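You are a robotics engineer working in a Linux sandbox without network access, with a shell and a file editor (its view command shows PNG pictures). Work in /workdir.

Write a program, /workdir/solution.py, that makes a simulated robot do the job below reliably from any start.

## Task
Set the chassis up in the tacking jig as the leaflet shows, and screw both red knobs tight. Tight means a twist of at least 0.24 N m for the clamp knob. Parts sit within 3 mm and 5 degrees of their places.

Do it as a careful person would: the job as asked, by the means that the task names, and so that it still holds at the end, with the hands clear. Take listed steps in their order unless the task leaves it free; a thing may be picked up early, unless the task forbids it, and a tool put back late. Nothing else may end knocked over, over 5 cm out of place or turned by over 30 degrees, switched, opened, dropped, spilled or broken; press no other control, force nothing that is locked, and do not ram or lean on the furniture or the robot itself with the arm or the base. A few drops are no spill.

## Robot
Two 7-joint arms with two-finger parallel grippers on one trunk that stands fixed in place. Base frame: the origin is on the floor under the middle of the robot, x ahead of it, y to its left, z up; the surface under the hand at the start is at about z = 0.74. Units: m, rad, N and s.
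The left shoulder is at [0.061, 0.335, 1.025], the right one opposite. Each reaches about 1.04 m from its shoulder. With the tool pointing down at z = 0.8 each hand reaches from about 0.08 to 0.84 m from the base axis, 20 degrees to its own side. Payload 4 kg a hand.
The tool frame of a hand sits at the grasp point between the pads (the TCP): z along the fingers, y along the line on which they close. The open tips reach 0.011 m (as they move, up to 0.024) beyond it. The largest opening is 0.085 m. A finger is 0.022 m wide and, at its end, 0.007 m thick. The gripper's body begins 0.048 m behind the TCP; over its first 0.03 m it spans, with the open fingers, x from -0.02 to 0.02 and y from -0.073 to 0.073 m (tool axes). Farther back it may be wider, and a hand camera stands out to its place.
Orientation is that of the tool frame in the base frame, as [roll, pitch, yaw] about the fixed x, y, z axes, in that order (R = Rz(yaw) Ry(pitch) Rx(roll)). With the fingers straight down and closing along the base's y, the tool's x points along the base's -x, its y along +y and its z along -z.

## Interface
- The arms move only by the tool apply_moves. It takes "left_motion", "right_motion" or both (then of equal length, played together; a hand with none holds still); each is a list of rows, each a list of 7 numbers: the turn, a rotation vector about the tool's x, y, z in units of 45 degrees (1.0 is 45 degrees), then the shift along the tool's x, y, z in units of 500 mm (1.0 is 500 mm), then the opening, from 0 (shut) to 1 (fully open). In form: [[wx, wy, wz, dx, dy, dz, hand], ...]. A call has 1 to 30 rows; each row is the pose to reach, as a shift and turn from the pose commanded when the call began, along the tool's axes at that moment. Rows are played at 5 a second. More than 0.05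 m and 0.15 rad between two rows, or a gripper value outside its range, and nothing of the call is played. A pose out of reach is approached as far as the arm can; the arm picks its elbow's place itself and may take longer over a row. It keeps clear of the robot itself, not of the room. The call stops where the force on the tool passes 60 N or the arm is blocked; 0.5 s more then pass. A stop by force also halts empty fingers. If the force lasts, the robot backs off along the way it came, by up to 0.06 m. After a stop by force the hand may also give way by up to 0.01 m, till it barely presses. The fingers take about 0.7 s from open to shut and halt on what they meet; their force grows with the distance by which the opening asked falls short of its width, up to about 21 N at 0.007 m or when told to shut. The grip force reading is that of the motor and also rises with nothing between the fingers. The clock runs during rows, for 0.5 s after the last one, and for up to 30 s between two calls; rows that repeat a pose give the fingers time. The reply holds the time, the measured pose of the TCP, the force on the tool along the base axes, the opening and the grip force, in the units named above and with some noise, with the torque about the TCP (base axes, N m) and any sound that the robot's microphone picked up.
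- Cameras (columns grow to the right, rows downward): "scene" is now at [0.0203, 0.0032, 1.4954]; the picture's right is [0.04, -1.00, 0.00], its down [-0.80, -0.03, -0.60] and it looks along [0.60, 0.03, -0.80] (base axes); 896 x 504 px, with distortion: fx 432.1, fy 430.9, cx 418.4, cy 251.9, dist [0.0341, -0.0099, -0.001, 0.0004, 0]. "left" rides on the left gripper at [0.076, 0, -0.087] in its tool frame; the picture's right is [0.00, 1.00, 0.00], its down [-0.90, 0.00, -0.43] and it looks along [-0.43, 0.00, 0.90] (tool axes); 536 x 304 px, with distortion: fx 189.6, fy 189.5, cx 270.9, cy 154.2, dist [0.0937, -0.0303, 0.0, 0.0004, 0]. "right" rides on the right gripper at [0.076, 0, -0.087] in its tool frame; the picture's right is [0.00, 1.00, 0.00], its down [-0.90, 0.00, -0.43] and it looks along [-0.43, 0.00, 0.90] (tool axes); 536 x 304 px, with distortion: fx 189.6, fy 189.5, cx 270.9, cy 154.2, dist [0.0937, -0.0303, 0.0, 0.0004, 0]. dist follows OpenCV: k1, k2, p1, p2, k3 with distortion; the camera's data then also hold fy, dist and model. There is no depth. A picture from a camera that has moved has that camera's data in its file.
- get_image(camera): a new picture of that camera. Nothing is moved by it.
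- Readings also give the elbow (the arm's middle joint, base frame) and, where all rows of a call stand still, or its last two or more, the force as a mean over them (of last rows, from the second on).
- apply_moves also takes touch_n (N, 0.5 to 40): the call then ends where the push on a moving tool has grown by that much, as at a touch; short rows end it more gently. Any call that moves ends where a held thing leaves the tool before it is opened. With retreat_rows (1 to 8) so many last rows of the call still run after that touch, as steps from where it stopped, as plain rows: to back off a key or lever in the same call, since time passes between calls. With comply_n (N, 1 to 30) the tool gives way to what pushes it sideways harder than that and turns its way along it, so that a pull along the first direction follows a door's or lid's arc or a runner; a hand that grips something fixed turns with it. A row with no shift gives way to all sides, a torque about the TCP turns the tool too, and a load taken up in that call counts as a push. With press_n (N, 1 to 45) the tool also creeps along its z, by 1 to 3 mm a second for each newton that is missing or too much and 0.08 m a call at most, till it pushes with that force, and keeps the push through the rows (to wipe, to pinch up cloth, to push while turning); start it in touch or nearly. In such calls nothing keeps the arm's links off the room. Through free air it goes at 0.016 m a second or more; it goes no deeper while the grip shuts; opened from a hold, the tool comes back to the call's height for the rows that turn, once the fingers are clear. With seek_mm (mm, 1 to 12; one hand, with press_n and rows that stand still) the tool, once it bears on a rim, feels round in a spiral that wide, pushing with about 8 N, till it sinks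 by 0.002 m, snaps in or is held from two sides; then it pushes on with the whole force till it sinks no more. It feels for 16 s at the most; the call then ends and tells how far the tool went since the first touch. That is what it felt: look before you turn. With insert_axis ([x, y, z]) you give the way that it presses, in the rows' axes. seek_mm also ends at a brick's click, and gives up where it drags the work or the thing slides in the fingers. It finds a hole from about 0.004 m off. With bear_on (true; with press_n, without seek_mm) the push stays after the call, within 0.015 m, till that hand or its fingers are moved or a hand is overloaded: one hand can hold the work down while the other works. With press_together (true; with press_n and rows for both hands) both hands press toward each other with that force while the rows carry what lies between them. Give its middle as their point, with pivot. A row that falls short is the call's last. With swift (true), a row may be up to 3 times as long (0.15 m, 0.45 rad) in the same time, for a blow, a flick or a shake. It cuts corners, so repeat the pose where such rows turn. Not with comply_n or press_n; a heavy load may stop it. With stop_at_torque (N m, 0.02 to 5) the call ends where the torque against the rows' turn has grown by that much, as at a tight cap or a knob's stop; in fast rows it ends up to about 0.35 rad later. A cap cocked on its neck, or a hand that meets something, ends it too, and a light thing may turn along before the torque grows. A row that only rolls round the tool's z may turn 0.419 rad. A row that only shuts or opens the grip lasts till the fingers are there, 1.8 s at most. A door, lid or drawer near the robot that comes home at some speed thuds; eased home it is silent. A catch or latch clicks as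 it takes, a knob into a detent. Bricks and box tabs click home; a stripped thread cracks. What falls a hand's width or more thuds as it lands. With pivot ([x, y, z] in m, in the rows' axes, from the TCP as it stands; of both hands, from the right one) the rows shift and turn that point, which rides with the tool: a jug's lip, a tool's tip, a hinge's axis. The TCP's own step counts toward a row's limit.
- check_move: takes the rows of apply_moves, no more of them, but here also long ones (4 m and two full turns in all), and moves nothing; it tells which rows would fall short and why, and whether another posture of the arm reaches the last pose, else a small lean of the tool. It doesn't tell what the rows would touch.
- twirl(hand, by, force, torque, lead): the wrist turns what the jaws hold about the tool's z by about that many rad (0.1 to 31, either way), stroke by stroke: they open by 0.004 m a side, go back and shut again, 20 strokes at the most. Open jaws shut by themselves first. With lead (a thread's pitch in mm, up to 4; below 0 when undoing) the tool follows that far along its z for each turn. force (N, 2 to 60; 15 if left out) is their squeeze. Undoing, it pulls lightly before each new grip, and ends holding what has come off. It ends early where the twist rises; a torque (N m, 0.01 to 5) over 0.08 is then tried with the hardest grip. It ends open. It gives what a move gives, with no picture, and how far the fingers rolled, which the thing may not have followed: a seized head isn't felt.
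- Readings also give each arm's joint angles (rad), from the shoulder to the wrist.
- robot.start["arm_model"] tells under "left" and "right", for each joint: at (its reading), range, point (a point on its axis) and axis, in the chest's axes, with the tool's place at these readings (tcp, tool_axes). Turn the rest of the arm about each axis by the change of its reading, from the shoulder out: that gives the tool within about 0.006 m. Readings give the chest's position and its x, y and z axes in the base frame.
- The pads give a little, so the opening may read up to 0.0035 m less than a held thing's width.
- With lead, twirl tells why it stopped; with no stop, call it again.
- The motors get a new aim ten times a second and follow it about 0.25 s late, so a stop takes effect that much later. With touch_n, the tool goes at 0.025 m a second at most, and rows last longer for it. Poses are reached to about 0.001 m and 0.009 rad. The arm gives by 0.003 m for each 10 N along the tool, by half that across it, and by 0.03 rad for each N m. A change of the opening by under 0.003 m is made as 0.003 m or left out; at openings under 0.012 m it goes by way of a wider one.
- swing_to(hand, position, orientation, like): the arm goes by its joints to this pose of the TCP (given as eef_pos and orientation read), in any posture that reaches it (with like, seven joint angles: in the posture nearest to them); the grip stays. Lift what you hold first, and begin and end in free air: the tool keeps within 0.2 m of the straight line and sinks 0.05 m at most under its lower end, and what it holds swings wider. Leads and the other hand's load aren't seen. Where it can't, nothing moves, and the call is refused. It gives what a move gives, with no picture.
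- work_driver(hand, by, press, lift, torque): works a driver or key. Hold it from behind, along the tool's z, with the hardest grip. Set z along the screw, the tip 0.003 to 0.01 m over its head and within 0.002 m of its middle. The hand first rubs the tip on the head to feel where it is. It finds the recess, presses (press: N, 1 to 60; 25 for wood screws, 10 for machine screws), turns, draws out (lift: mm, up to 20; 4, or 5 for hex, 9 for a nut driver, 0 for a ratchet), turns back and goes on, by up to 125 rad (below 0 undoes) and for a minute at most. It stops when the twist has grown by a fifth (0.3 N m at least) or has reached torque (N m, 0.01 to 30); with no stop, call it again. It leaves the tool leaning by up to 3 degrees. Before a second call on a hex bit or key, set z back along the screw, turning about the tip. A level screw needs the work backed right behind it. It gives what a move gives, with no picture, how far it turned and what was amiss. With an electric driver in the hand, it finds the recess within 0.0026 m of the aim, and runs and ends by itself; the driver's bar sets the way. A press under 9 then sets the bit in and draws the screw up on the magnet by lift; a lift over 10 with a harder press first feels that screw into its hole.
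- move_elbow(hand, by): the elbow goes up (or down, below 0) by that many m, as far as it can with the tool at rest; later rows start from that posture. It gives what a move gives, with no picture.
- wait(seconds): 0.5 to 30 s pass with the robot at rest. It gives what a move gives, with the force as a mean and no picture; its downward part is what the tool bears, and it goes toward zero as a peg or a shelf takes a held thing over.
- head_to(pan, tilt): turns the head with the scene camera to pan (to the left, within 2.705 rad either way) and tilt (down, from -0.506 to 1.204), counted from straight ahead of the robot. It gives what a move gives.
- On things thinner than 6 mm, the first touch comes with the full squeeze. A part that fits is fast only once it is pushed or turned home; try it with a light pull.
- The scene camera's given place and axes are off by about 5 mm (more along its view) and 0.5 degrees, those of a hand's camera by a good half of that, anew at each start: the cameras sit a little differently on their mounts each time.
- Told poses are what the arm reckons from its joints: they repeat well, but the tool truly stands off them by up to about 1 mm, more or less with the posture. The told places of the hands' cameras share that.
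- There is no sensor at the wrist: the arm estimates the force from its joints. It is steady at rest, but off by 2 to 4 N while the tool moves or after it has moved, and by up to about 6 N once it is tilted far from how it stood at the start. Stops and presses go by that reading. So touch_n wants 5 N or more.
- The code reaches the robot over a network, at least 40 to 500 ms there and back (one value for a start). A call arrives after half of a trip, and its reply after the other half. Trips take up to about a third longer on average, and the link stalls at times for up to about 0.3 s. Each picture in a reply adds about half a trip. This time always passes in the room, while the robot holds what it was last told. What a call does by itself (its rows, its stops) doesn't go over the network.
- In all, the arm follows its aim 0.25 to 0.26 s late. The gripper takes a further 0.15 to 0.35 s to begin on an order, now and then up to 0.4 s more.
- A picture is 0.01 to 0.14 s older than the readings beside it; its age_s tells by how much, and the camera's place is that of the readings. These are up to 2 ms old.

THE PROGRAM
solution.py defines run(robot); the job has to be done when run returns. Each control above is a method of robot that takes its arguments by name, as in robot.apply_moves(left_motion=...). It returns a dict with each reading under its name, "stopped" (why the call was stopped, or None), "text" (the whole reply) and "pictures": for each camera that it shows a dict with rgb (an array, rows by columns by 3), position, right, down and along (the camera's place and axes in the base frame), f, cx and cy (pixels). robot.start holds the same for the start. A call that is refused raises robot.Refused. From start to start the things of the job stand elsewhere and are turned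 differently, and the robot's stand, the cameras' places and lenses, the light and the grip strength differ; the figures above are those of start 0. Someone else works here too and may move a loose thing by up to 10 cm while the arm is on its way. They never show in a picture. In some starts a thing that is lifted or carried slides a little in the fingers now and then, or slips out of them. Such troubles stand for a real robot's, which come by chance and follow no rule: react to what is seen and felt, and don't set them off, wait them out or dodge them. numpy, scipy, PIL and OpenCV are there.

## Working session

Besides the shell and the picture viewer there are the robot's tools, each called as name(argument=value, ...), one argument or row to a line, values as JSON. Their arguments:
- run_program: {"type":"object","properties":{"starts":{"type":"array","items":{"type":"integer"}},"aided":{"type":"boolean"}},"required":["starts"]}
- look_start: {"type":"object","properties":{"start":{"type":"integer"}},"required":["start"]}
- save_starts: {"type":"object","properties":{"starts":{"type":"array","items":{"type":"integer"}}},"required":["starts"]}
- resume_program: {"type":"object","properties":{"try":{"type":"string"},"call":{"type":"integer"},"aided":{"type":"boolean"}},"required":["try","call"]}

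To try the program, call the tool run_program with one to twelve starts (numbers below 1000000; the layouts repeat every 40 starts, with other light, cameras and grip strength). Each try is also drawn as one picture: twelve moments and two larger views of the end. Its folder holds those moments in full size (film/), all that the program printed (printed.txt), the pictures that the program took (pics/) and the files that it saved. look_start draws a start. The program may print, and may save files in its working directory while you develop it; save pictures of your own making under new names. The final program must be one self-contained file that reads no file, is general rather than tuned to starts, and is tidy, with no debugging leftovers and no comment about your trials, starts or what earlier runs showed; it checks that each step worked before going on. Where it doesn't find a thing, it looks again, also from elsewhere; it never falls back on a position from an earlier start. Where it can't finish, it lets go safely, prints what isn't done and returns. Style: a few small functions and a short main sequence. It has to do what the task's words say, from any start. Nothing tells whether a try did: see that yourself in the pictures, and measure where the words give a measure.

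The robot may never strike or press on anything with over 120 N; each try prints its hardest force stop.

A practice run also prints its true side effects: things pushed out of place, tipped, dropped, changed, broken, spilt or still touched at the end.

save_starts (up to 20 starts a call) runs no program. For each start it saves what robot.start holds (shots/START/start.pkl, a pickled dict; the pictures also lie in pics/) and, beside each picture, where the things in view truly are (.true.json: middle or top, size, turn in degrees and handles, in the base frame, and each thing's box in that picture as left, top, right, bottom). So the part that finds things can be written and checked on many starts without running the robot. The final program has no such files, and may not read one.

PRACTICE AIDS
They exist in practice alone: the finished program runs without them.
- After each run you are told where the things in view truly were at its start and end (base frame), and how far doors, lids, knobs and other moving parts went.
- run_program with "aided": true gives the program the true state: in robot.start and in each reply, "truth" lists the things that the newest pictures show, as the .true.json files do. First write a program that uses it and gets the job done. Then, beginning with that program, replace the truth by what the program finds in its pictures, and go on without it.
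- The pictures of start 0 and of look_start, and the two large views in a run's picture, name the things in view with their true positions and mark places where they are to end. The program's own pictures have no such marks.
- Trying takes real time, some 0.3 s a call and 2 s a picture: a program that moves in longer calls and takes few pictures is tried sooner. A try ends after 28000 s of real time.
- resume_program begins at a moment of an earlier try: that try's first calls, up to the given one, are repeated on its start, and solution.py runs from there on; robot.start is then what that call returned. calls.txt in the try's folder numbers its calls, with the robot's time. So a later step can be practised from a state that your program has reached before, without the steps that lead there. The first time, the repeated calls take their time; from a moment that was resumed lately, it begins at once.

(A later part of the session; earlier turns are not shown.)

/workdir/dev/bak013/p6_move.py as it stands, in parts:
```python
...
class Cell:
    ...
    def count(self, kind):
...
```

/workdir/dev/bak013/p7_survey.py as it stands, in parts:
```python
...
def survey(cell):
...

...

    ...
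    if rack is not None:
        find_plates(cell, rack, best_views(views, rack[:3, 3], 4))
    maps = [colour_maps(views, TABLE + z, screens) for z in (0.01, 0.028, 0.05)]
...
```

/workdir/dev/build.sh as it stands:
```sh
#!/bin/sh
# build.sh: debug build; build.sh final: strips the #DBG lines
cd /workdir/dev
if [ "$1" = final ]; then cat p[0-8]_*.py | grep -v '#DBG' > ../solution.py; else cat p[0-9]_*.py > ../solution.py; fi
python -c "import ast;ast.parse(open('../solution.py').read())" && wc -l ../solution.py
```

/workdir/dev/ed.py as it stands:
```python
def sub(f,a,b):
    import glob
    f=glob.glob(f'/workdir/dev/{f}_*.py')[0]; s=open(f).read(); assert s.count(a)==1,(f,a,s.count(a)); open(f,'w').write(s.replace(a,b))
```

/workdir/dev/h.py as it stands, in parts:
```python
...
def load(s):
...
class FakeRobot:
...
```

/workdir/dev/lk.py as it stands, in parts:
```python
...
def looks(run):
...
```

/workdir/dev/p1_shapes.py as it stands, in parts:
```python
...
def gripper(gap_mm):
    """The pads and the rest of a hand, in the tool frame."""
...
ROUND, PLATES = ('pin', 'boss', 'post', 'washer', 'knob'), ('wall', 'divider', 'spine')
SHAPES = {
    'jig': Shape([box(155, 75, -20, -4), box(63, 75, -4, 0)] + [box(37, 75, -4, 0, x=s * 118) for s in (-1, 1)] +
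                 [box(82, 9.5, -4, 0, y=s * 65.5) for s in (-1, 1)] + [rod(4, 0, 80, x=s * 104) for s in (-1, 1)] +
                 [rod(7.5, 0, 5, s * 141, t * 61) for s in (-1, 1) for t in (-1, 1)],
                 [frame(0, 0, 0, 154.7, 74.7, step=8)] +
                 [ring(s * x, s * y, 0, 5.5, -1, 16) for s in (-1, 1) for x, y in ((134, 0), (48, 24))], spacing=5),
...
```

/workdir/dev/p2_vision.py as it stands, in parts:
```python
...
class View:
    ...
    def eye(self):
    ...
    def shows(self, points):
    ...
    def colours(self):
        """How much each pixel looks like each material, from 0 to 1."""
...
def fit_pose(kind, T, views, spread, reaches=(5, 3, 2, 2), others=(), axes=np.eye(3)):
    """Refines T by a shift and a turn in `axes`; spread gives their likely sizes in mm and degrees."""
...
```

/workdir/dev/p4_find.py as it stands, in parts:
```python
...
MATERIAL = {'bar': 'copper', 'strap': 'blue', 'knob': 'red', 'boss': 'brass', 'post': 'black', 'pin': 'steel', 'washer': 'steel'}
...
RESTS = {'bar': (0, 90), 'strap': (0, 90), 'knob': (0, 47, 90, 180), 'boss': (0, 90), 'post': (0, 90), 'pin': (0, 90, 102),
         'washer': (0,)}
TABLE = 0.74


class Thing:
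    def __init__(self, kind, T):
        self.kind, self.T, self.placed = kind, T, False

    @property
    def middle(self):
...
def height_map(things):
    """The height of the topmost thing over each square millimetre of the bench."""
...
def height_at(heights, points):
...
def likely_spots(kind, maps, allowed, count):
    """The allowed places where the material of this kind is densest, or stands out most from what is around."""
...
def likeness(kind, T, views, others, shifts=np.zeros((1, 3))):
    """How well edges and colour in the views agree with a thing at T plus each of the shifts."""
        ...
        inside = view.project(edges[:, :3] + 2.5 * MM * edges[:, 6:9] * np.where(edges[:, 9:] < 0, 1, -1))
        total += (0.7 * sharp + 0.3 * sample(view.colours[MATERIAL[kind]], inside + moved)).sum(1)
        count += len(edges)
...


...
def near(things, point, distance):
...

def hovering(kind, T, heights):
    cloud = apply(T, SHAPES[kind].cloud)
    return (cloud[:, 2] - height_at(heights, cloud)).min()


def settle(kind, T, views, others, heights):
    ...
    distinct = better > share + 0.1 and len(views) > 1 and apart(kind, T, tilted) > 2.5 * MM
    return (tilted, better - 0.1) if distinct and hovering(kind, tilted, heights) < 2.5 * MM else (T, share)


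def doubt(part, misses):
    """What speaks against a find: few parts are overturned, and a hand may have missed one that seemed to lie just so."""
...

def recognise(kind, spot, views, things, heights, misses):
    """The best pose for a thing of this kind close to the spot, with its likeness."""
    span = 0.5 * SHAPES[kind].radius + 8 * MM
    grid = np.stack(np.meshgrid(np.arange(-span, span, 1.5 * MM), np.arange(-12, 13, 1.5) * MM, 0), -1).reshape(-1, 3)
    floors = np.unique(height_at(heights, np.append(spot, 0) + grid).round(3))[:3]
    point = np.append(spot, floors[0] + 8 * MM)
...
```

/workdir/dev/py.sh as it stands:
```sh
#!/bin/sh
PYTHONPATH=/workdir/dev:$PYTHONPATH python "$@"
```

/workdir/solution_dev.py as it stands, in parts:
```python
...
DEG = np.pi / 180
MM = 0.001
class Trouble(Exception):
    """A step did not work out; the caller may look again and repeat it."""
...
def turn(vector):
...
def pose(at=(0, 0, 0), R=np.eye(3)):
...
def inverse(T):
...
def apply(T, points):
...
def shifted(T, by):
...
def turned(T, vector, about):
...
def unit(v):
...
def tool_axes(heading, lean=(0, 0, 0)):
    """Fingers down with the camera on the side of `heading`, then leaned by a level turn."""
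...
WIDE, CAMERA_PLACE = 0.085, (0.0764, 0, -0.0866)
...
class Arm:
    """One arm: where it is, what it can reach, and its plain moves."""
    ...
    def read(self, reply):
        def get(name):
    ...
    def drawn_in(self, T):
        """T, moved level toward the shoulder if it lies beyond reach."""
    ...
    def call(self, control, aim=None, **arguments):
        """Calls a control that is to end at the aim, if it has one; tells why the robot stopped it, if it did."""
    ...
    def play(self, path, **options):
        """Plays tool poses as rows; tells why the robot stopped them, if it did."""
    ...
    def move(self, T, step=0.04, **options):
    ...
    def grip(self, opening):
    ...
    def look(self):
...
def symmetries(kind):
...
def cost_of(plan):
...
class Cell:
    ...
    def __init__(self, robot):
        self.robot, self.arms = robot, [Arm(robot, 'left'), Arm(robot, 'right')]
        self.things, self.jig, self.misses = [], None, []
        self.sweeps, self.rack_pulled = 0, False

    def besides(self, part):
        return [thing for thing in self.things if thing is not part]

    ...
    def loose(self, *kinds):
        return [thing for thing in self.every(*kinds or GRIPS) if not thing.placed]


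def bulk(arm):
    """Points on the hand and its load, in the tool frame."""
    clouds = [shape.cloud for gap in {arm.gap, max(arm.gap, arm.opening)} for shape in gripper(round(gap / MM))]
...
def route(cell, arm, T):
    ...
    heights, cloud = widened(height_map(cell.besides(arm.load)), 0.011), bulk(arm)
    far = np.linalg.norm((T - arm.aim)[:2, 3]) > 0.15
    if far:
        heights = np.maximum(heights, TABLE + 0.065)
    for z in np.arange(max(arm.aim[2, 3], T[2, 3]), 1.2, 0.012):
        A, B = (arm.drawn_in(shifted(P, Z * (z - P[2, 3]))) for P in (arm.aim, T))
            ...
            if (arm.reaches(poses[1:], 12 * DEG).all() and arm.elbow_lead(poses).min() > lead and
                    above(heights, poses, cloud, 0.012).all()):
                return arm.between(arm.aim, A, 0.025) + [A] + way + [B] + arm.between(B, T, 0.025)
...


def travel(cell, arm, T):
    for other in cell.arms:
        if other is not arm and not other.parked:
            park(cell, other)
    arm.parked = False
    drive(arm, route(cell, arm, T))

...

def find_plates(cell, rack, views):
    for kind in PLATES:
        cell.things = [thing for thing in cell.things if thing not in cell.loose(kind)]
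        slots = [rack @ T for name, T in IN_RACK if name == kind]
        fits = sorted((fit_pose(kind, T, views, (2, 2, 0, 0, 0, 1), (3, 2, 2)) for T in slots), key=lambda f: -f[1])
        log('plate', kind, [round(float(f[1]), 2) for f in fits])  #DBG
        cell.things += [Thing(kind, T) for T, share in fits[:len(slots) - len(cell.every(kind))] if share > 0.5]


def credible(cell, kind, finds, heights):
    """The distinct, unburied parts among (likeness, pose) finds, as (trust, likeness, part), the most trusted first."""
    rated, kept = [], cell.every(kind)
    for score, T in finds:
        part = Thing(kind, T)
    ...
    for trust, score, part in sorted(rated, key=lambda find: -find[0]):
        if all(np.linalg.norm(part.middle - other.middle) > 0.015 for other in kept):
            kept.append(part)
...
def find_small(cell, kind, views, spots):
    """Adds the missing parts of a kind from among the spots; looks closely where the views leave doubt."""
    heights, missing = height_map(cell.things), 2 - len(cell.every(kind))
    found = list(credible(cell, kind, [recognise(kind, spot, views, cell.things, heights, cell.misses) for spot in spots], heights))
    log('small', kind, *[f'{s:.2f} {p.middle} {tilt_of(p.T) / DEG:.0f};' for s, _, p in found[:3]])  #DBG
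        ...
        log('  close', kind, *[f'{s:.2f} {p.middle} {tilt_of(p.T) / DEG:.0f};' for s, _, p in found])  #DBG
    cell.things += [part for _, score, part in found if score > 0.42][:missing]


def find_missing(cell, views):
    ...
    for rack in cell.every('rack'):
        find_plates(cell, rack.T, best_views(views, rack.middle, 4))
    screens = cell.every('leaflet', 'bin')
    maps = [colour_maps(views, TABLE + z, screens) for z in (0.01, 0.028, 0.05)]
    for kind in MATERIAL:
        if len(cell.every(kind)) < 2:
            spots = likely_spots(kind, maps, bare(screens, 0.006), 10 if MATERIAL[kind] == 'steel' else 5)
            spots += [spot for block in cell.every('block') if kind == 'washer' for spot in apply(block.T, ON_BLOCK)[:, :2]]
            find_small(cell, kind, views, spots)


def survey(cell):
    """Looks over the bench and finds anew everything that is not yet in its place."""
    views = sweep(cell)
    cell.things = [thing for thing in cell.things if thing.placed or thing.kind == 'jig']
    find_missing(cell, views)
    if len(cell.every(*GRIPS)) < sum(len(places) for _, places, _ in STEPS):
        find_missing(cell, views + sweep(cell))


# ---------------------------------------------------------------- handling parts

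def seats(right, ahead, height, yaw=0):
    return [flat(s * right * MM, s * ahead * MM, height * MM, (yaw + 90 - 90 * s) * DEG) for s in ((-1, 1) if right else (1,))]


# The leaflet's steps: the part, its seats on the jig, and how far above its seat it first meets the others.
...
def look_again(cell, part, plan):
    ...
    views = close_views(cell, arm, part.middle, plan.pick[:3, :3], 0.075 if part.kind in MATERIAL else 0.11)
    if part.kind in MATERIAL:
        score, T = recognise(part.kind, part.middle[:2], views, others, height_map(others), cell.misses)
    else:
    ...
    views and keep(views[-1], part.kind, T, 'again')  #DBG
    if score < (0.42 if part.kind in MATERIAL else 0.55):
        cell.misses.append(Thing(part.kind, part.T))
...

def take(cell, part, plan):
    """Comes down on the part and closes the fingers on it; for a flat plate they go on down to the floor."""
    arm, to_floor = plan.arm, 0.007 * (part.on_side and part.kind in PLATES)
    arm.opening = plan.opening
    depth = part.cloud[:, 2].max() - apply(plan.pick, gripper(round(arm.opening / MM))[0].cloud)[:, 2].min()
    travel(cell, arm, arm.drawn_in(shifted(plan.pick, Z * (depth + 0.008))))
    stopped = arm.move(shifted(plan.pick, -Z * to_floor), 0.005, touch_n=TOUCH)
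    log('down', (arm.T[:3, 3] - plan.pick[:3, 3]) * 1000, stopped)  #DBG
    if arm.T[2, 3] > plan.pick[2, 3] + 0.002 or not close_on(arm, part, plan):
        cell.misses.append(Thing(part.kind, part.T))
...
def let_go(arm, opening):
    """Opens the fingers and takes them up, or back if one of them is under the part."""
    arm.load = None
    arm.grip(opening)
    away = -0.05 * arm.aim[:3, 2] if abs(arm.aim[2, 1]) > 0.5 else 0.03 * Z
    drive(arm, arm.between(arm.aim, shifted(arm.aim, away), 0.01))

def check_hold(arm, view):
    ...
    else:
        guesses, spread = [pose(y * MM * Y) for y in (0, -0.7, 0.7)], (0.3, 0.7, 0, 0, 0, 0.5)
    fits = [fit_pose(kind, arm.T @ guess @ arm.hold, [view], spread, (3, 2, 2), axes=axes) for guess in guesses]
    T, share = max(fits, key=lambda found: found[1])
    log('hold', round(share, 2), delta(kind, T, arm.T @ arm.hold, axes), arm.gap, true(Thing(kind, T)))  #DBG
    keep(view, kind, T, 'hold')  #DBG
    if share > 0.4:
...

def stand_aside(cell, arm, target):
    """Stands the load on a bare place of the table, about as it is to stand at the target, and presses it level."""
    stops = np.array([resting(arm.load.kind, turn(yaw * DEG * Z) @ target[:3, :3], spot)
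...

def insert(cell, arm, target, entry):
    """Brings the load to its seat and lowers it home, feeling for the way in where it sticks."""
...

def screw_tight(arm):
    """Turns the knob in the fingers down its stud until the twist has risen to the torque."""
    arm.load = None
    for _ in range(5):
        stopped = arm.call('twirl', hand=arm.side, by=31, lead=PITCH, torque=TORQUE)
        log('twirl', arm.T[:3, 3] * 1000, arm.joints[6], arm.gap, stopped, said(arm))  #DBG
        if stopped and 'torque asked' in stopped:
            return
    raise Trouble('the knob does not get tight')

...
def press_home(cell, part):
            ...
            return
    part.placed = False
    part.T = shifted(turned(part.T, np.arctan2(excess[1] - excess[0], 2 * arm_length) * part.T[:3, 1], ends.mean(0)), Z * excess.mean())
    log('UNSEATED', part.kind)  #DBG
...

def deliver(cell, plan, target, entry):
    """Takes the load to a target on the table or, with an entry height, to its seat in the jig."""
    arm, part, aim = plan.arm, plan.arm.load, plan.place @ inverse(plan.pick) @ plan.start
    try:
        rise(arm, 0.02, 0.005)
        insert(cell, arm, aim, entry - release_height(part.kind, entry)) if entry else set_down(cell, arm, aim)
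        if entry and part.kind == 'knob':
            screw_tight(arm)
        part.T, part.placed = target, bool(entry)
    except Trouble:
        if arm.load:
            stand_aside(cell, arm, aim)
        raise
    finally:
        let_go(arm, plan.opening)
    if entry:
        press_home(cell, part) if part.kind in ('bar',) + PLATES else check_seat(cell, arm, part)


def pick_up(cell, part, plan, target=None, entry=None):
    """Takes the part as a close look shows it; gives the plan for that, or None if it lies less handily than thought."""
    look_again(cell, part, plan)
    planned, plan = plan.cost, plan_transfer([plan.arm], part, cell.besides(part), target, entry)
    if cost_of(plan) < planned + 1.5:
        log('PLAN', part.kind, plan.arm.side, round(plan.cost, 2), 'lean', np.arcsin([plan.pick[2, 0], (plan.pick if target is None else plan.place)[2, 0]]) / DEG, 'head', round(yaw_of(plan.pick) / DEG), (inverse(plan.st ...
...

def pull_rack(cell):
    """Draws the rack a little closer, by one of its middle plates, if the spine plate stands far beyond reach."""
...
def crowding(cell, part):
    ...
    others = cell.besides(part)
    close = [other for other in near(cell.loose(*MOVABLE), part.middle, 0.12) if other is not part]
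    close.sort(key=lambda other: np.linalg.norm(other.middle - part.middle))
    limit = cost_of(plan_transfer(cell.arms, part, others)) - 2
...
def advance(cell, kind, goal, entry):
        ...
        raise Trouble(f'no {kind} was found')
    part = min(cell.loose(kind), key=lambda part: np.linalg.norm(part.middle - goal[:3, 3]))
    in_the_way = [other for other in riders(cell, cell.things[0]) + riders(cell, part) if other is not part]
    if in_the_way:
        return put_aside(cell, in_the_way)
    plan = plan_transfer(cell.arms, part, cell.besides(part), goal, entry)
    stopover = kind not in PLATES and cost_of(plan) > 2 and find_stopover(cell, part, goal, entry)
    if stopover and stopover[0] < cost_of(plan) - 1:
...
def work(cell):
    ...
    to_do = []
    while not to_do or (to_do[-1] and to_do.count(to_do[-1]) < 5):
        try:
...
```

```bash
cd /workdir/dev; cat > /tmp/e2.py <<'E'
from ed import sub
# ---- finding
sub('p4','''         'washer': (0,)}
TABLE = 0.74


class Thing:
    def __init__(self, kind, T):
        self.kind, self.T, self.placed = kind, T, False
''','''         'washer': (0,), 'channel': (0,), **dict.fromkeys(PLATES, (90,))}
LEAST_LIKENESS = {'bar': 0.58, 'strap': 0.58, 'knob': 0.55, 'boss': 0.42, 'post': 0.33, 'pin': 0.4, 'washer': 0.4, 'channel': 0.5,
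                  **dict.fromkeys(PLATES, 0.55)}
TABLE = 0.74


class Thing:
    """A thing on the bench; it is askew if it does not simply rest on a level floor or stand in its slot."""

    def __init__(self, kind, T, askew=False):
        self.kind, self.T, self.askew, self.placed = kind, T, askew, False
''')
sub('p4','''view.colours[MATERIAL[kind]], inside + moved''','''view.colours[MATERIAL.get(kind, 'grey')], inside + moved''')
sub('p4','''def hovering(kind, T, heights):
    cloud = apply(T, SHAPES[kind].cloud)
    return (cloud[:, 2] - height_at(heights, cloud)).min()
''','''def propped(kind, T, heights):
    """Whether a thing at T touches the ground, and the ground is uneven enough to keep it tilted."""
    cloud = apply(T, SHAPES[kind].cloud)
    ground = height_at(heights, cloud + np.array([(0, 0, 0), X, -X, Y, -Y])[:, None] * 3 * MM)
    return (cloud[:, 2] - ground[0]).min() < 2.5 * MM < np.ptp(ground)
''')
sub('p4','''if distinct and hovering(kind, tilted, heights) < 2.5 * MM else''','''if distinct and propped(kind, tilted, heights) else''')
sub('p4','''    span = 0.5 * SHAPES[kind].radius + 8 * MM
    grid = np.stack(np.meshgrid(np.arange(-span, span, 1.5 * MM), np.arange(-12, 13, 1.5) * MM, 0), -1).reshape(-1, 3)
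''','''    grid = lattice(0.5 * SHAPES[kind].radius + 8 * MM, 12 * MM, 1.5 * MM)
''')
sub('p4','''def recognise(kind''','''def lattice(hx, hy, step):
    return np.stack(np.meshgrid(np.arange(-hx, hx + 1e-6, step), np.arange(-hy, hy + 1e-6, step), 0), -1).reshape(-1, 3)


def recognise(kind''')
s=open('p4_find.py').read()
s+='''

def leaning_poses(kind, spots, heights):
    """For each heading and each spot, the pose in which a thing with its middle there comes to lie lowest."""
    shape, tips = SHAPES[kind], np.array([0, 7, -7, 14, -14, 22, -22, 32, -32, 44, -44]) * DEG
    points = (shape.cloud - shape.middle)[::len(shape.cloud) // 250 + 1]
    for tilt in np.array(RESTS[kind]) * DEG:
        for yaw in headings(kind, tilt, 15 if kind in ROUND else 6):
            axes = np.array([turn(yaw * Z) @ turn(pitch * Y) @ turn((tilt + roll) * X) for pitch in tips for roll in tips])
            z = np.array([(height_at(heights, spots[:, None] + points @ R.T) - points @ R[2]).max(1) for R in axes])
            for spot, R, lowest in zip(spots, axes[z.argmin(0)], z.min(0)):
                yield pose((*spot[:2], lowest), R) @ pose(-shape.middle)


def refit(kind, T, views, others):
    """Fits a thing that may lie any way; gives its likeness and its pose."""
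    T = fit_pose(kind, T, views, (3, 3, 3, 5, 5, 4), (5, 4, 3, 2, 2), others)[0]
    return likeness(kind, T, views, others)[0], T


def recognise_askew(kind, point, views, things):
    """Like recognise, but farther around the point, and for a thing that may lean on others."""
    heights, others, shifts = height_map(things), near(things, point, 0.14), lattice(6 * MM, 6 * MM, 1.5 * MM)
    found = []
    for T in leaning_poses(kind, point + lattice(0.06, 0.06, 0.012), heights):
        scores = likeness(kind, T, views, [], shifts)
        found.append((scores.max(), shifted(T, shifts[scores.argmax()])))
    return max((refit(kind, T, views, others) for _, T in sorted(found, key=lambda f: -f[0])[:30]), key=lambda f: f[0])
'''
open('p4_find.py','w').write(s)

# ---- moving
sub('p6','''        self.things, self.jig, self.misses = [], None, []
''','''        self.things, self.jig, self.misses, self.traces = [], None, [], []
''')
sub('p6','''    def besides(self, part):''','''    def other(self, arm):
        return self.arms[arm is self.arms[0]]

    def besides(self, part):''')
sub('p6','''        return [thing for thing in self.every(*kinds or GRIPS) if not thing.placed]
''','''        return [thing for thing in self.every(*kinds or GRIPS) if not thing.placed]

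    def missing(self, kind):
        return (1 if kind in ('channel', 'spine') else 2) - len(self.every(kind))
''')
sub('p6','''    far = np.linalg.norm((T - arm.aim)[:2, 3]) > 0.15
    if far:
        heights = np.maximum(heights, TABLE + 0.065)
''','''    if np.linalg.norm((T - arm.aim)[:2, 3]) > 0.15:
        heights = np.maximum(heights, TABLE + 0.065)
    clearance = 0.022 if arm.load else 0.012  # a load may slide down in the fingers
''')
sub('p6','''above(heights, poses, cloud, 0.012).all()):''','''above(heights, poses, cloud, clearance).all()):''')
sub('p6','''    for other in cell.arms:
        if other is not arm and not other.parked:
            park(cell, other)
    arm.parked = False
''','''    if not cell.other(arm).parked:
        park(cell, cell.other(arm))
    if arm.joints[5] < 0 and not arm.load:  # the wrist has turned over
        park(cell, arm)
    arm.parked = False
''')

# ---- survey
sub('p7','''        slots = [rack @ T for name, T in IN_RACK if name == kind]
        fits = sorted((fit_pose(kind, T, views, (2, 2, 0, 0, 0, 1), (3, 2, 2)) for T in slots), key=lambda f: -f[1])
        log('plate', kind, [round(float(f[1]), 2) for f in fits])  #DBG
        cell.things += [Thing(kind, T) for T, share in fits[:len(slots) - len(cell.every(kind))] if share > 0.5]
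''','''        fits = [fit_pose(kind, slot.T, views, (2, 2, 0, 0, 0, 1), (3, 2, 2), [rack] + slots) for slot in slots if slot.kind == kind]
        log('plate', kind, [round(float(f[1]), 2) for f in fits])  #DBG
        found = [Thing(kind, T) for T, share in sorted(fits, key=lambda f: -f[1]) if share - doubt(Thing(kind, T), cell.misses) > 0.57]
        cell.things += found[:cell.missing(kind)]
''')
sub('p7','''def find_plates(cell, rack, views):
    for kind in PLATES:
        cell.things = [thing for thing in cell.things if thing not in cell.loose(kind)]
''','''def find_plates(cell, rack, views):
    slots = [Thing(kind, rack.T @ T) for kind, T in IN_RACK]
    for kind in PLATES:
        cell.things = [thing for thing in cell.things if thing.askew or thing not in cell.loose(kind)]
''')
sub('p7','''        fits = [fit_pose(kind, slot.T, views, (2, 2, 0, 0, 0, 1), (3, 2, 2), [rack] + slots) for slot in slots if slot.kind == kind]
''','''        fits = [fit_pose(kind, slot.T, views, (2, 2, 0, 0, 0, 1), (3, 2, 2), [rack] + [other for other in slots if other is not slot])
                for slot in slots if slot.kind == kind]
''')
sub('p7','find_plates(cell, rack.T, best_views','find_plates(cell, rack, best_views')
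sub('p7','''    rated, kept = [], cell.every(kind)
''','''    rated, kept = [], cell.every(*MATERIAL)
''')
sub('p7','''        if all(np.linalg.norm(part.middle - other.middle) > 0.015 for other in kept):''',
'''        if all(np.linalg.norm(part.middle - other.middle) > (0.015 if other.kind == kind else 0.011) for other in kept):''')
sub('p7','''    heights, missing = height_map(cell.things), 2 - len(cell.every(kind))
''','''    heights, missing = height_map(cell.things), cell.missing(kind)
''')
sub('p7','''    cell.things += [part for _, score, part in found if score > 0.42][:missing]
''','''    cell.things += [part for _, score, part in found if score > LEAST_LIKENESS[kind]][:missing]
    cell.traces += [part for _, _, part in found[:missing] if part not in cell.things]


def find_askew(cell, trace):
    """Searches closely around the place where a part was last known, or where something like it shows."""
    point = np.append(trace.middle[:2], height_at(height_map(cell.things), trace.middle).clip(max=TABLE + 0.04))
    arm, views = nearer_arm(cell, point), []
    arm.opening = WIDE
    for spin in (-40, 40):
        R = turn(spin * DEG * Z) @ facing_axes(arm, point)
        views += close_views(cell, arm, point - 0.03 * R[:, 0], R, 0.12)
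    score, T = recognise_askew(trace.kind, point, views, cell.things)
    part = Thing(trace.kind, T, askew=True)
    log('ASKEW', part.kind, round(score, 2), part.middle * 1000, T[2, :3], 'trace', point * 1000, true(part))  #DBG
    views and [keep(view, part.kind, T, 'askew') for view in views[::3]]  #DBG
    distinct = all(np.linalg.norm(part.middle - other.middle) > 0.012 for other in cell.every(*GRIPS))
    if distinct and score - doubt(part, cell.misses) > LEAST_LIKENESS[part.kind]:
        cell.things.append(part)
''')
sub('p7','''    for kind in MATERIAL:
        if len(cell.every(kind)) < 2:
            spots = likely_spots(kind, maps, bare(screens, 0.006), 10 if MATERIAL[kind] == 'steel' else 5)
            spots += [spot for block in cell.every('block') if kind == 'washer' for spot in apply(block.T, ON_BLOCK)[:, :2]]
            find_small(cell, kind, views, spots)
''','''    for block in cell.every('block') if cell.missing('washer') else ():
        find_small(cell, 'washer', views, apply(block.T, ON_BLOCK)[:, :2])
    for kind in MATERIAL:
        if cell.missing(kind):
            find_small(cell, kind, views, likely_spots(kind, maps, bare(screens, 0.006), 10 if MATERIAL[kind] == 'steel' else 5))
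''')
sub('p7','''    views = sweep(cell)
    cell.things = [thing for thing in cell.things if thing.placed or thing.kind == 'jig']
    find_missing(cell, views)
    if len(cell.every(*GRIPS)) < sum(len(places) for _, places, _ in STEPS):
        find_missing(cell, views + sweep(cell))
''','''    views = sweep(cell)
    cell.traces = cell.loose() + cell.traces
    cell.things = [thing for thing in cell.things if thing.placed or thing.kind == 'jig']
    find_missing(cell, views)
    cell.traces = [trace for trace in cell.traces if cell.missing(trace.kind) and
                   all(np.linalg.norm(trace.middle - part.middle) > 0.015 for part in cell.loose(trace.kind))][:3]
    for trace in cell.traces:
        if cell.missing(trace.kind):
            with contextlib.suppress(Trouble):
                find_askew(cell, trace)
    if any(map(cell.missing, GRIPS)):
        find_missing(cell, views + sweep(cell))
''')

# ---- work
sub('p8','''    if part.kind in MATERIAL:
        score, T = recognise(''','''    if part.askew:
        score, T = refit(part.kind, part.T, views, near(others, part.middle, 0.08))
    elif part.kind in MATERIAL:
        score, T = recognise(''')
sub('p8','''    if score < (0.42 if part.kind in MATERIAL else 0.55):''','''    if score < LEAST_LIKENESS[part.kind] - 0.1 * part.askew:''')
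sub('p8','''def take(cell, part, plan):''','''def way_out(T):
    """The direction between the pads that comes nearest to straight up."""
    return unit(Z - T[2, 1] * T[:3, 1])


def take(cell, part, plan):''')
sub('p8','''    arm, to_floor = plan.arm, 0.007 * (part.on_side and part.kind in PLATES)
    arm.opening = plan.opening
    depth = part.cloud[:, 2].max() - apply(plan.pick, gripper(round(arm.opening / MM))[0].cloud)[:, 2].min()
    travel(cell, arm, arm.drawn_in(shifted(plan.pick, Z * (depth + 0.008))))
    stopped = arm.move(shifted(plan.pick, -Z * to_floor), 0.005, touch_n=TOUCH)
''','''    arm, out, to_floor = plan.arm, way_out(plan.pick), 0.007 * (part.on_side and part.kind in PLATES)
    arm.opening = plan.opening
    depth = (part.cloud @ out).max() - (apply(plan.pick, gripper(round(arm.opening / MM))[0].cloud) @ out).min()
    travel(cell, arm, arm.drawn_in(shifted(plan.pick, out * (depth + 0.008))))
    stopped = arm.move(shifted(plan.pick, -out * to_floor), 0.005, touch_n=TOUCH)
''')
sub('p8','''    if arm.T[2, 3] > plan.pick[2, 3] + 0.002 or not''','''    if (arm.T - plan.pick)[:3, 3] @ out > 0.002 or not''')
sub('p8','''    """Opens the fingers and takes them up, or back if one of them is under the part."""
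    arm.load = None
    arm.grip(opening)
    away = -0.05 * arm.aim[:3, 2] if abs(arm.aim[2, 1]) > 0.5 else 0.03 * Z
''','''    arm.load = None
    arm.grip(opening)
    away = way_out(arm.aim) * (0.03 + 0.03 * abs(arm.aim[2, 1]))
''')
sub('p8','''    else:
        guesses, spread = [pose(y * MM * Y) for y in (0, -0.7, 0.7)], (0.3, 0.7, 0, 0, 0, 0.5)
    fits = [fit_pose(kind, arm.T @ guess @ arm.hold, [view], spread, (3, 2, 2), axes=axes) for guess in guesses]
    T, share = max(fits, key=lambda found: found[1])
''','''    elif kind in PLATES and abs(arm.hold[2, 1]) > 0.7:
        guesses, spread = [np.eye(4)], (2, 0.7, 1, 2, 3, 1)
    else:
        guesses, spread = [pose(y * MM * Y) for y in (0, -0.7, 0.7)], (0.3, 0.7, 0, 0, 0, 0.5)
    fits = [fit_pose(kind, arm.T @ guess @ arm.hold, [view], spread, (3, 2, 2), axes=axes) for guess in guesses]
    for drop in np.arange(4, 25, 2) * MM if kind in MATERIAL and fits[0][1] < 0.65 else ():
        T, share = fit_pose(kind, shifted(arm.T @ arm.hold, -Z * drop), [view], (0.3, 0.7, 0.7, 0, 1, 0.5), (3, 2, 2), axes=axes)
        fits.append((T, share - 0.15))
    T, share = max(fits, key=lambda found: found[1])
''')
sub('p8','''def insert(cell, arm, target, entry):''','''def meeting_pose(arm):
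    """Where a plate is shown: in mid-air, with its face toward this arm and its top edge toward the other."""
    return pose((0.45, 0, 0.89), turn(arm.sign * 40 * DEG * X))


@contextlib.contextmanager
def showing(cell, arm, T):
    """Keeps the arm at the tool pose T while the other one comes to its load."""
    travel(cell, arm, T)
    arm.load.T, arm.parked = arm.T @ arm.hold, True
    try:
        yield cell.other(arm)
    finally:
        arm.parked = False


def inspect_plate(cell, arm):
    """Measures how a plate has slid in the fingers with the other hand's camera, since their own sees it edge-on."""
    plate, face_on = arm.load, meeting_pose(cell.other(arm))
    tools = face_on @ symmetries(plate.kind) @ inverse(arm.hold)
    with showing(cell, arm, tools[strain(arm, tools, 45 * DEG, 0).argmin()]) as other:
        other.opening = WIDE
        views = close_views(cell, other, plate.middle, tool_axes(0, arm.sign * 40 * DEG * X), 0.1)
    guesses = [shifted(turned(plate.T, tilt * DEG * plate.T[:3, 1], arm.T[:3, 3]), plate.T[:3, :3] @ (x, 0, z) * MM)
               for tilt in range(-15, 16, 5) for x in (-4, 0, 4) for z in (4, 0, -4, -8, -12)]
    fits = [fit_pose(plate.kind, T, views, (3, 1, 3, 0.3, 4, 0.3), (4, 3, 2, 2), axes=plate.T[:3, :3]) for T in guesses]
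    T, share = max(fits, key=lambda found: found[1])
    log('INSPECT', round(share, 2), delta(plate.kind, T, plate.T, plate.T[:3, :3]), true(Thing(plate.kind, T)))  #DBG
    views and [keep(view, plate.kind, T, 'inspect') for view in views]  #DBG
    if share > 0.45:
        arm.hold = inverse(arm.T) @ T
        arm.hold[1, 3] = 0


def insert(cell, arm, target, entry):''')
sub('p8','''            stand_aside(cell, arm, target)
        aim = line_up''','''            inspect_plate(cell, arm)
        aim = line_up''')
sub('p8','''def screw_tight(arm):
    """Turns the knob in the fingers down its stud until the twist has risen to the torque."""
    arm.load = None
    for _ in range(5):
        stopped = arm.call('twirl', hand=arm.side, by=31, lead=PITCH, torque=TORQUE)
        log('twirl', arm.T[:3, 3] * 1000, arm.joints[6], arm.gap, stopped, said(arm))  #DBG
        if stopped and 'torque asked' in stopped:
            return
''','''def screw_tight(arm, seat):
    """Turns the knob in the fingers down its stud until the twist has risen to the torque."""
    home = shifted(arm.T, Z * (seat - arm.T @ arm.hold)[2, 3])
    arm.load, arm.opening = None, 0.044
    for _ in range(14):
        stopped = arm.call('twirl', hand=arm.side, by=6, lead=PITCH, torque=TORQUE)
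        log('twirl', (arm.T - home)[:3, 3] * 1000, arm.joints[6], arm.gap, stopped, said(arm))  #DBG
        if stopped and 'torque asked' in stopped:
            return
        upright = turn(np.cross(arm.T[:3, 2], home[:3, 2])) @ arm.T[:3, :3]  # the hand drifts from stroke to stroke
        arm.play([pose(home[:3, 3], upright)] * 2)
''')
sub('p8','''    part.placed = False
    part.T = shifted(turned''','''    part.placed, part.askew = False, True
    part.T = shifted(turned''')
sub('p8','''def deliver(cell, plan, target, entry):
    """Takes the load to a target on the table or, with an entry height, to its seat in the jig."""
    arm, part, aim = plan.arm, plan.arm.load, plan.place @ inverse(plan.pick) @ plan.start
    try:
        rise(arm, 0.02, 0.005)
        insert(cell, arm, aim, entry - release_height(part.kind, entry)) if entry else set_down(cell, arm, aim)
        if entry and part.kind == 'knob':
            screw_tight(arm)
        part.T, part.placed = target, bool(entry)
    except Trouble:
        if arm.load:
            stand_aside(cell, arm, aim)
        raise
    finally:
        let_go(arm, plan.opening)
    if entry:
''','''@contextlib.contextmanager
def carrying(cell, plan):
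    """Lifts the load and lets go of it afterwards; after a trouble it first puts it down on the table."""
    arm, taken = plan.arm, plan.start
    try:
        rise(arm, 0.02, 0.005)
        yield arm.load
    except Trouble:
        if arm.load:
            stand_aside(cell, arm, taken)
        raise
    finally:
        let_go(arm, plan.opening)


def pass_in_front(cell, arm, target):
    """Takes the load round the chassis instead of over it, if the target is on its other side."""
    here, there = (apply(inverse(cell.jig), T[:3, 3]) for T in (arm.aim, target))
    if here[0] * np.sign(there[0]) < 0.08:
        travel(cell, arm, shifted(target, apply(cell.jig, (there[0], -0.12, 0.09)) - target[:3, 3]) @ inverse(arm.hold))


def deliver(cell, plan, target, entry):
    """Takes the load to a target on the table or, with an entry height, to its seat in the jig."""
    arm, aim = plan.arm, plan.place @ inverse(plan.pick) @ plan.start
    with carrying(cell, plan) as part:
        if entry and part.kind in ('post', 'strap', 'washer', 'knob'):
            pass_in_front(cell, arm, aim)
        insert(cell, arm, aim, entry - release_height(part.kind, entry)) if entry else set_down(cell, arm, aim)
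        if entry and part.kind == 'knob':
            screw_tight(arm, target)
        part.T, part.placed, part.askew = target, bool(entry), False
    if entry:
''')
sub('p8','''def pick_up(cell, part, plan, target=None, entry=None):''','''def pick_up(cell, part, plan, target=None, entry=None, other_hand=None):''')
sub('p8','''plan_transfer([plan.arm], part, cell.besides(part), target, entry)
    if cost_of(plan) < planned''','''plan_transfer([plan.arm], part, cell.besides(part), target, entry, other_hand)
    if cost_of(plan) < planned''')
sub('p8','''def pull_rack(cell):''','''def hand_over(cell, plate, plan, goal, entry):
    """Pinches a plate that lies flat by its edges, and passes it to the other hand, which takes it to the goal."""
    giver, plan = plan.arm, pick_up(cell, plate, plan, meeting_pose(plan.arm))
    if not plan:
        return
    with carrying(cell, plan), showing(cell, giver, plan.place) as taker:
        check_hold(giver, giver.look())
        plate.T, plate.askew = giver.T @ giver.hold, True
        in_the_way = apply(giver.T, np.vstack([shape.cloud for shape in gripper(round(plan.opening / MM))]))
        onward = plan_transfer([taker], plate, cell.besides(plate), goal, entry, in_the_way)
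        onward = onward and pick_up(cell, plate, onward, goal, entry, in_the_way)
        if not onward:
            raise Trouble(f'the {plate.kind} could not be handed over')
    deliver(cell, onward, goal, entry)


def pull_rack(cell):''')
sub('p8','''    close = [other for other in near(cell.loose(*MOVABLE), part.middle, 0.12) if other is not part]
''','''    close = [other for other in near(cell.loose(*GRIPS if part.askew else MOVABLE), part.middle, 0.12) if other is not part]
''')
sub('p8','''    part = min(cell.loose(kind), key=lambda part: np.linalg.norm(part.middle - goal[:3, 3]))
''','''    part = min(cell.loose(kind), key=lambda part: np.linalg.norm(part.middle - goal[:3, 3]) - part.askew)
''')
sub('p8','''    plan = plan_transfer(cell.arms, part, cell.besides(part), goal, entry)
    stopover''','''    if kind in PLATES and part.on_side:
        plan = min((plan_transfer([arm], part, cell.besides(part), meeting_pose(arm)) for arm in cell.arms), key=cost_of)
        return hand_over(cell, part, plan, goal, entry) if plan else put_aside(cell, crowding(cell, part))
    plan = plan_transfer(cell.arms, part, cell.besides(part), goal, entry)
    stopover''')
sub('p8','to_do.count(to_do[-1]) < 5','to_do.count(to_do[-1]) < 6')
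E
./py.sh /tmp/e2.py; ./build.sh
cat > /tmp/a.py <<'E'
from lk import *
import h
h.log=lambda *a:print('  ',*a); h.keep=lambda *a:None
# slide detection on logged hold looks
for run in ('018_start7','018_start9','018_start22','018_start5'):
    V,K,jig=looks(run); s=int(run.split('start')[1])
    for i,kind,T,tag in K:
        v=V[i]
        if tag!='hold' or kind not in MATERIAL: continue
        arm=Arm(FakeRobot(s),v.info['side']); arm.T=v.tool; arm.hold=v.info['hold']; arm.load=Thing(kind,T); arm.gap=v.gap
        if fit_pose(kind,arm.T@arm.hold,[v],(0.3,0.7,0,0,0,.5),(3,2,2),axes=arm.T[:3,:3])[1]<0.65:
            h.STATE['truth']=v.info['truth']; print(run,i+1,kind,end=''); h.check_hold(arm,v)
E
./py.sh /tmp/a.py
```

```text
1810 ../solution.py
018_start7 127 post   hold 0.76 [-1.843 -0.301 13.745][ 0.  -0.2  0. ] 0.0175 TRUE [ 0.3 -2.3  1. ] t0
018_start7 128 post   hold 0.79 [-1.886 -0.686 13.541][0.  0.1 0. ] 0.0175 TRUE [ 0.1 -1.5  0.9] t0
018_start7 129 post   hold 0.76 [-1.745 -0.385 13.575][-0.   1.5 -0. ] 0.0175 TRUE [-0.1 -1.6  1.6] t2
018_start7 130 post   hold 0.79 [-1.27  -0.543 12.598][-0.   0.9 -0. ] 0.0175 TRUE [ 0.  -1.6  0.1] t2
018_start9 163 boss   hold 0.56 [-0.074 -0.275  8.065][-0.  -0.8 -0. ] 0.0156 TRUE [ 0.1  1.6 -0.1] t3
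018_start9 164 boss   hold 0.68 [-0.387 -0.435  8.926][-0.  -0.9 -0. ] 0.0156 TRUE [0.  1.6 0.5] t4
018_start9 165 boss   hold 0.69 [-0.285  0.112  8.919][-0.  -0.4 -0. ] 0.0156 TRUE [0.6 1.5 0.5] t2
018_start9 166 boss   hold 0.71 [0.46  0.163 7.9  ][-0. -0. -0.] 0.0156 TRUE [-0.4  1.4 -0.6] t2
018_start9 223 post   hold 0.77 [-2.226  0.236 18.495][ 0.  -0.2  0. ] 0.0176 TRUE [-0.4  1.6 -0.5] t0
018_start9 224 post   hold 0.85 [-1.679  0.267 17.328][-0.  -0.5 -0. ] 0.0176 TRUE [-0.6  1.9 -1.4] t0
018_start9 225 post   hold 0.7 [-1.93  -0.332 15.926][0.  0.7 0.1] 0.0176 TRUE [ 0.1  0.7 -0. ] t1
018_start9 226 post   hold 0.8 [-1.555 -0.199 14.874][0.  0.6 0. ] 0.0176 TRUE [-0.3  1.2 -1.4] t1
018_start22 63 boss   hold 0.65 [ 0.061 -0.013  0.   ][ 0. -0.  0.] 0.016 TRUE [0.  0.1 0.8] t0
```

```bash
cd /workdir/dev; ls; wc -l p*.py; cat build.sh; ls /workdir/runs | tail -20
```

```text
arm1.py
bak013
bak016
bak018
build.sh
cal0.pkl
core0.py
dbg.py
ed.py
fitlib.py
geo.py
h.py
jigs.pkl
lg.sh
lk.py
m1.py
m2.py
p0_head.py
p1_shapes.py
p2_vision.py
p3_arm.py
p4_find.py
p5_plan.py
p6_move.py
p7_survey.py
p8_work.py
p9_debug.py
py.sh
show.py
smoke.py
solution_013.py
solution_016.py
solution_018.py
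t1.py
t10.py
t11.py
t12.py
t2.py
t20.py
t21.py
t22.py
t3.py
t4.py
t4b.py
t4c.py
t5.py
t6.py
t7.py
t8.py
t9.py
x_fine.py
x_survey.py
   84 p0_head.py
  175 p1_shapes.py
  221 p2_vision.py
  113 p3_arm.py
  212 p4_find.py
  174 p5_plan.py
  114 p6_move.py
  163 p7_survey.py
  526 p8_work.py
   28 p9_debug.py
 1810 total
#!/bin/sh
# build.sh: debug build; build.sh final: strips the #DBG lines
cd /workdir/dev
if [ "$1" = final ]; then cat p[0-8]_*.py | grep -v '#DBG' > ../solution.py; else cat p[0-9]_*.py > ../solution.py; fi
python -c "import ast;ast.parse(open('../solution.py').read())" && wc -l ../solution.py
012_start4
013_start0
013_start1
013_start2
013_start3
013_start4
013_start8
016_start0
016_start10
016_start2
016_start5
016_start7
016_start9
017_start0
018_start0
018_start2
018_start22
018_start5
018_start7
018_start9
```

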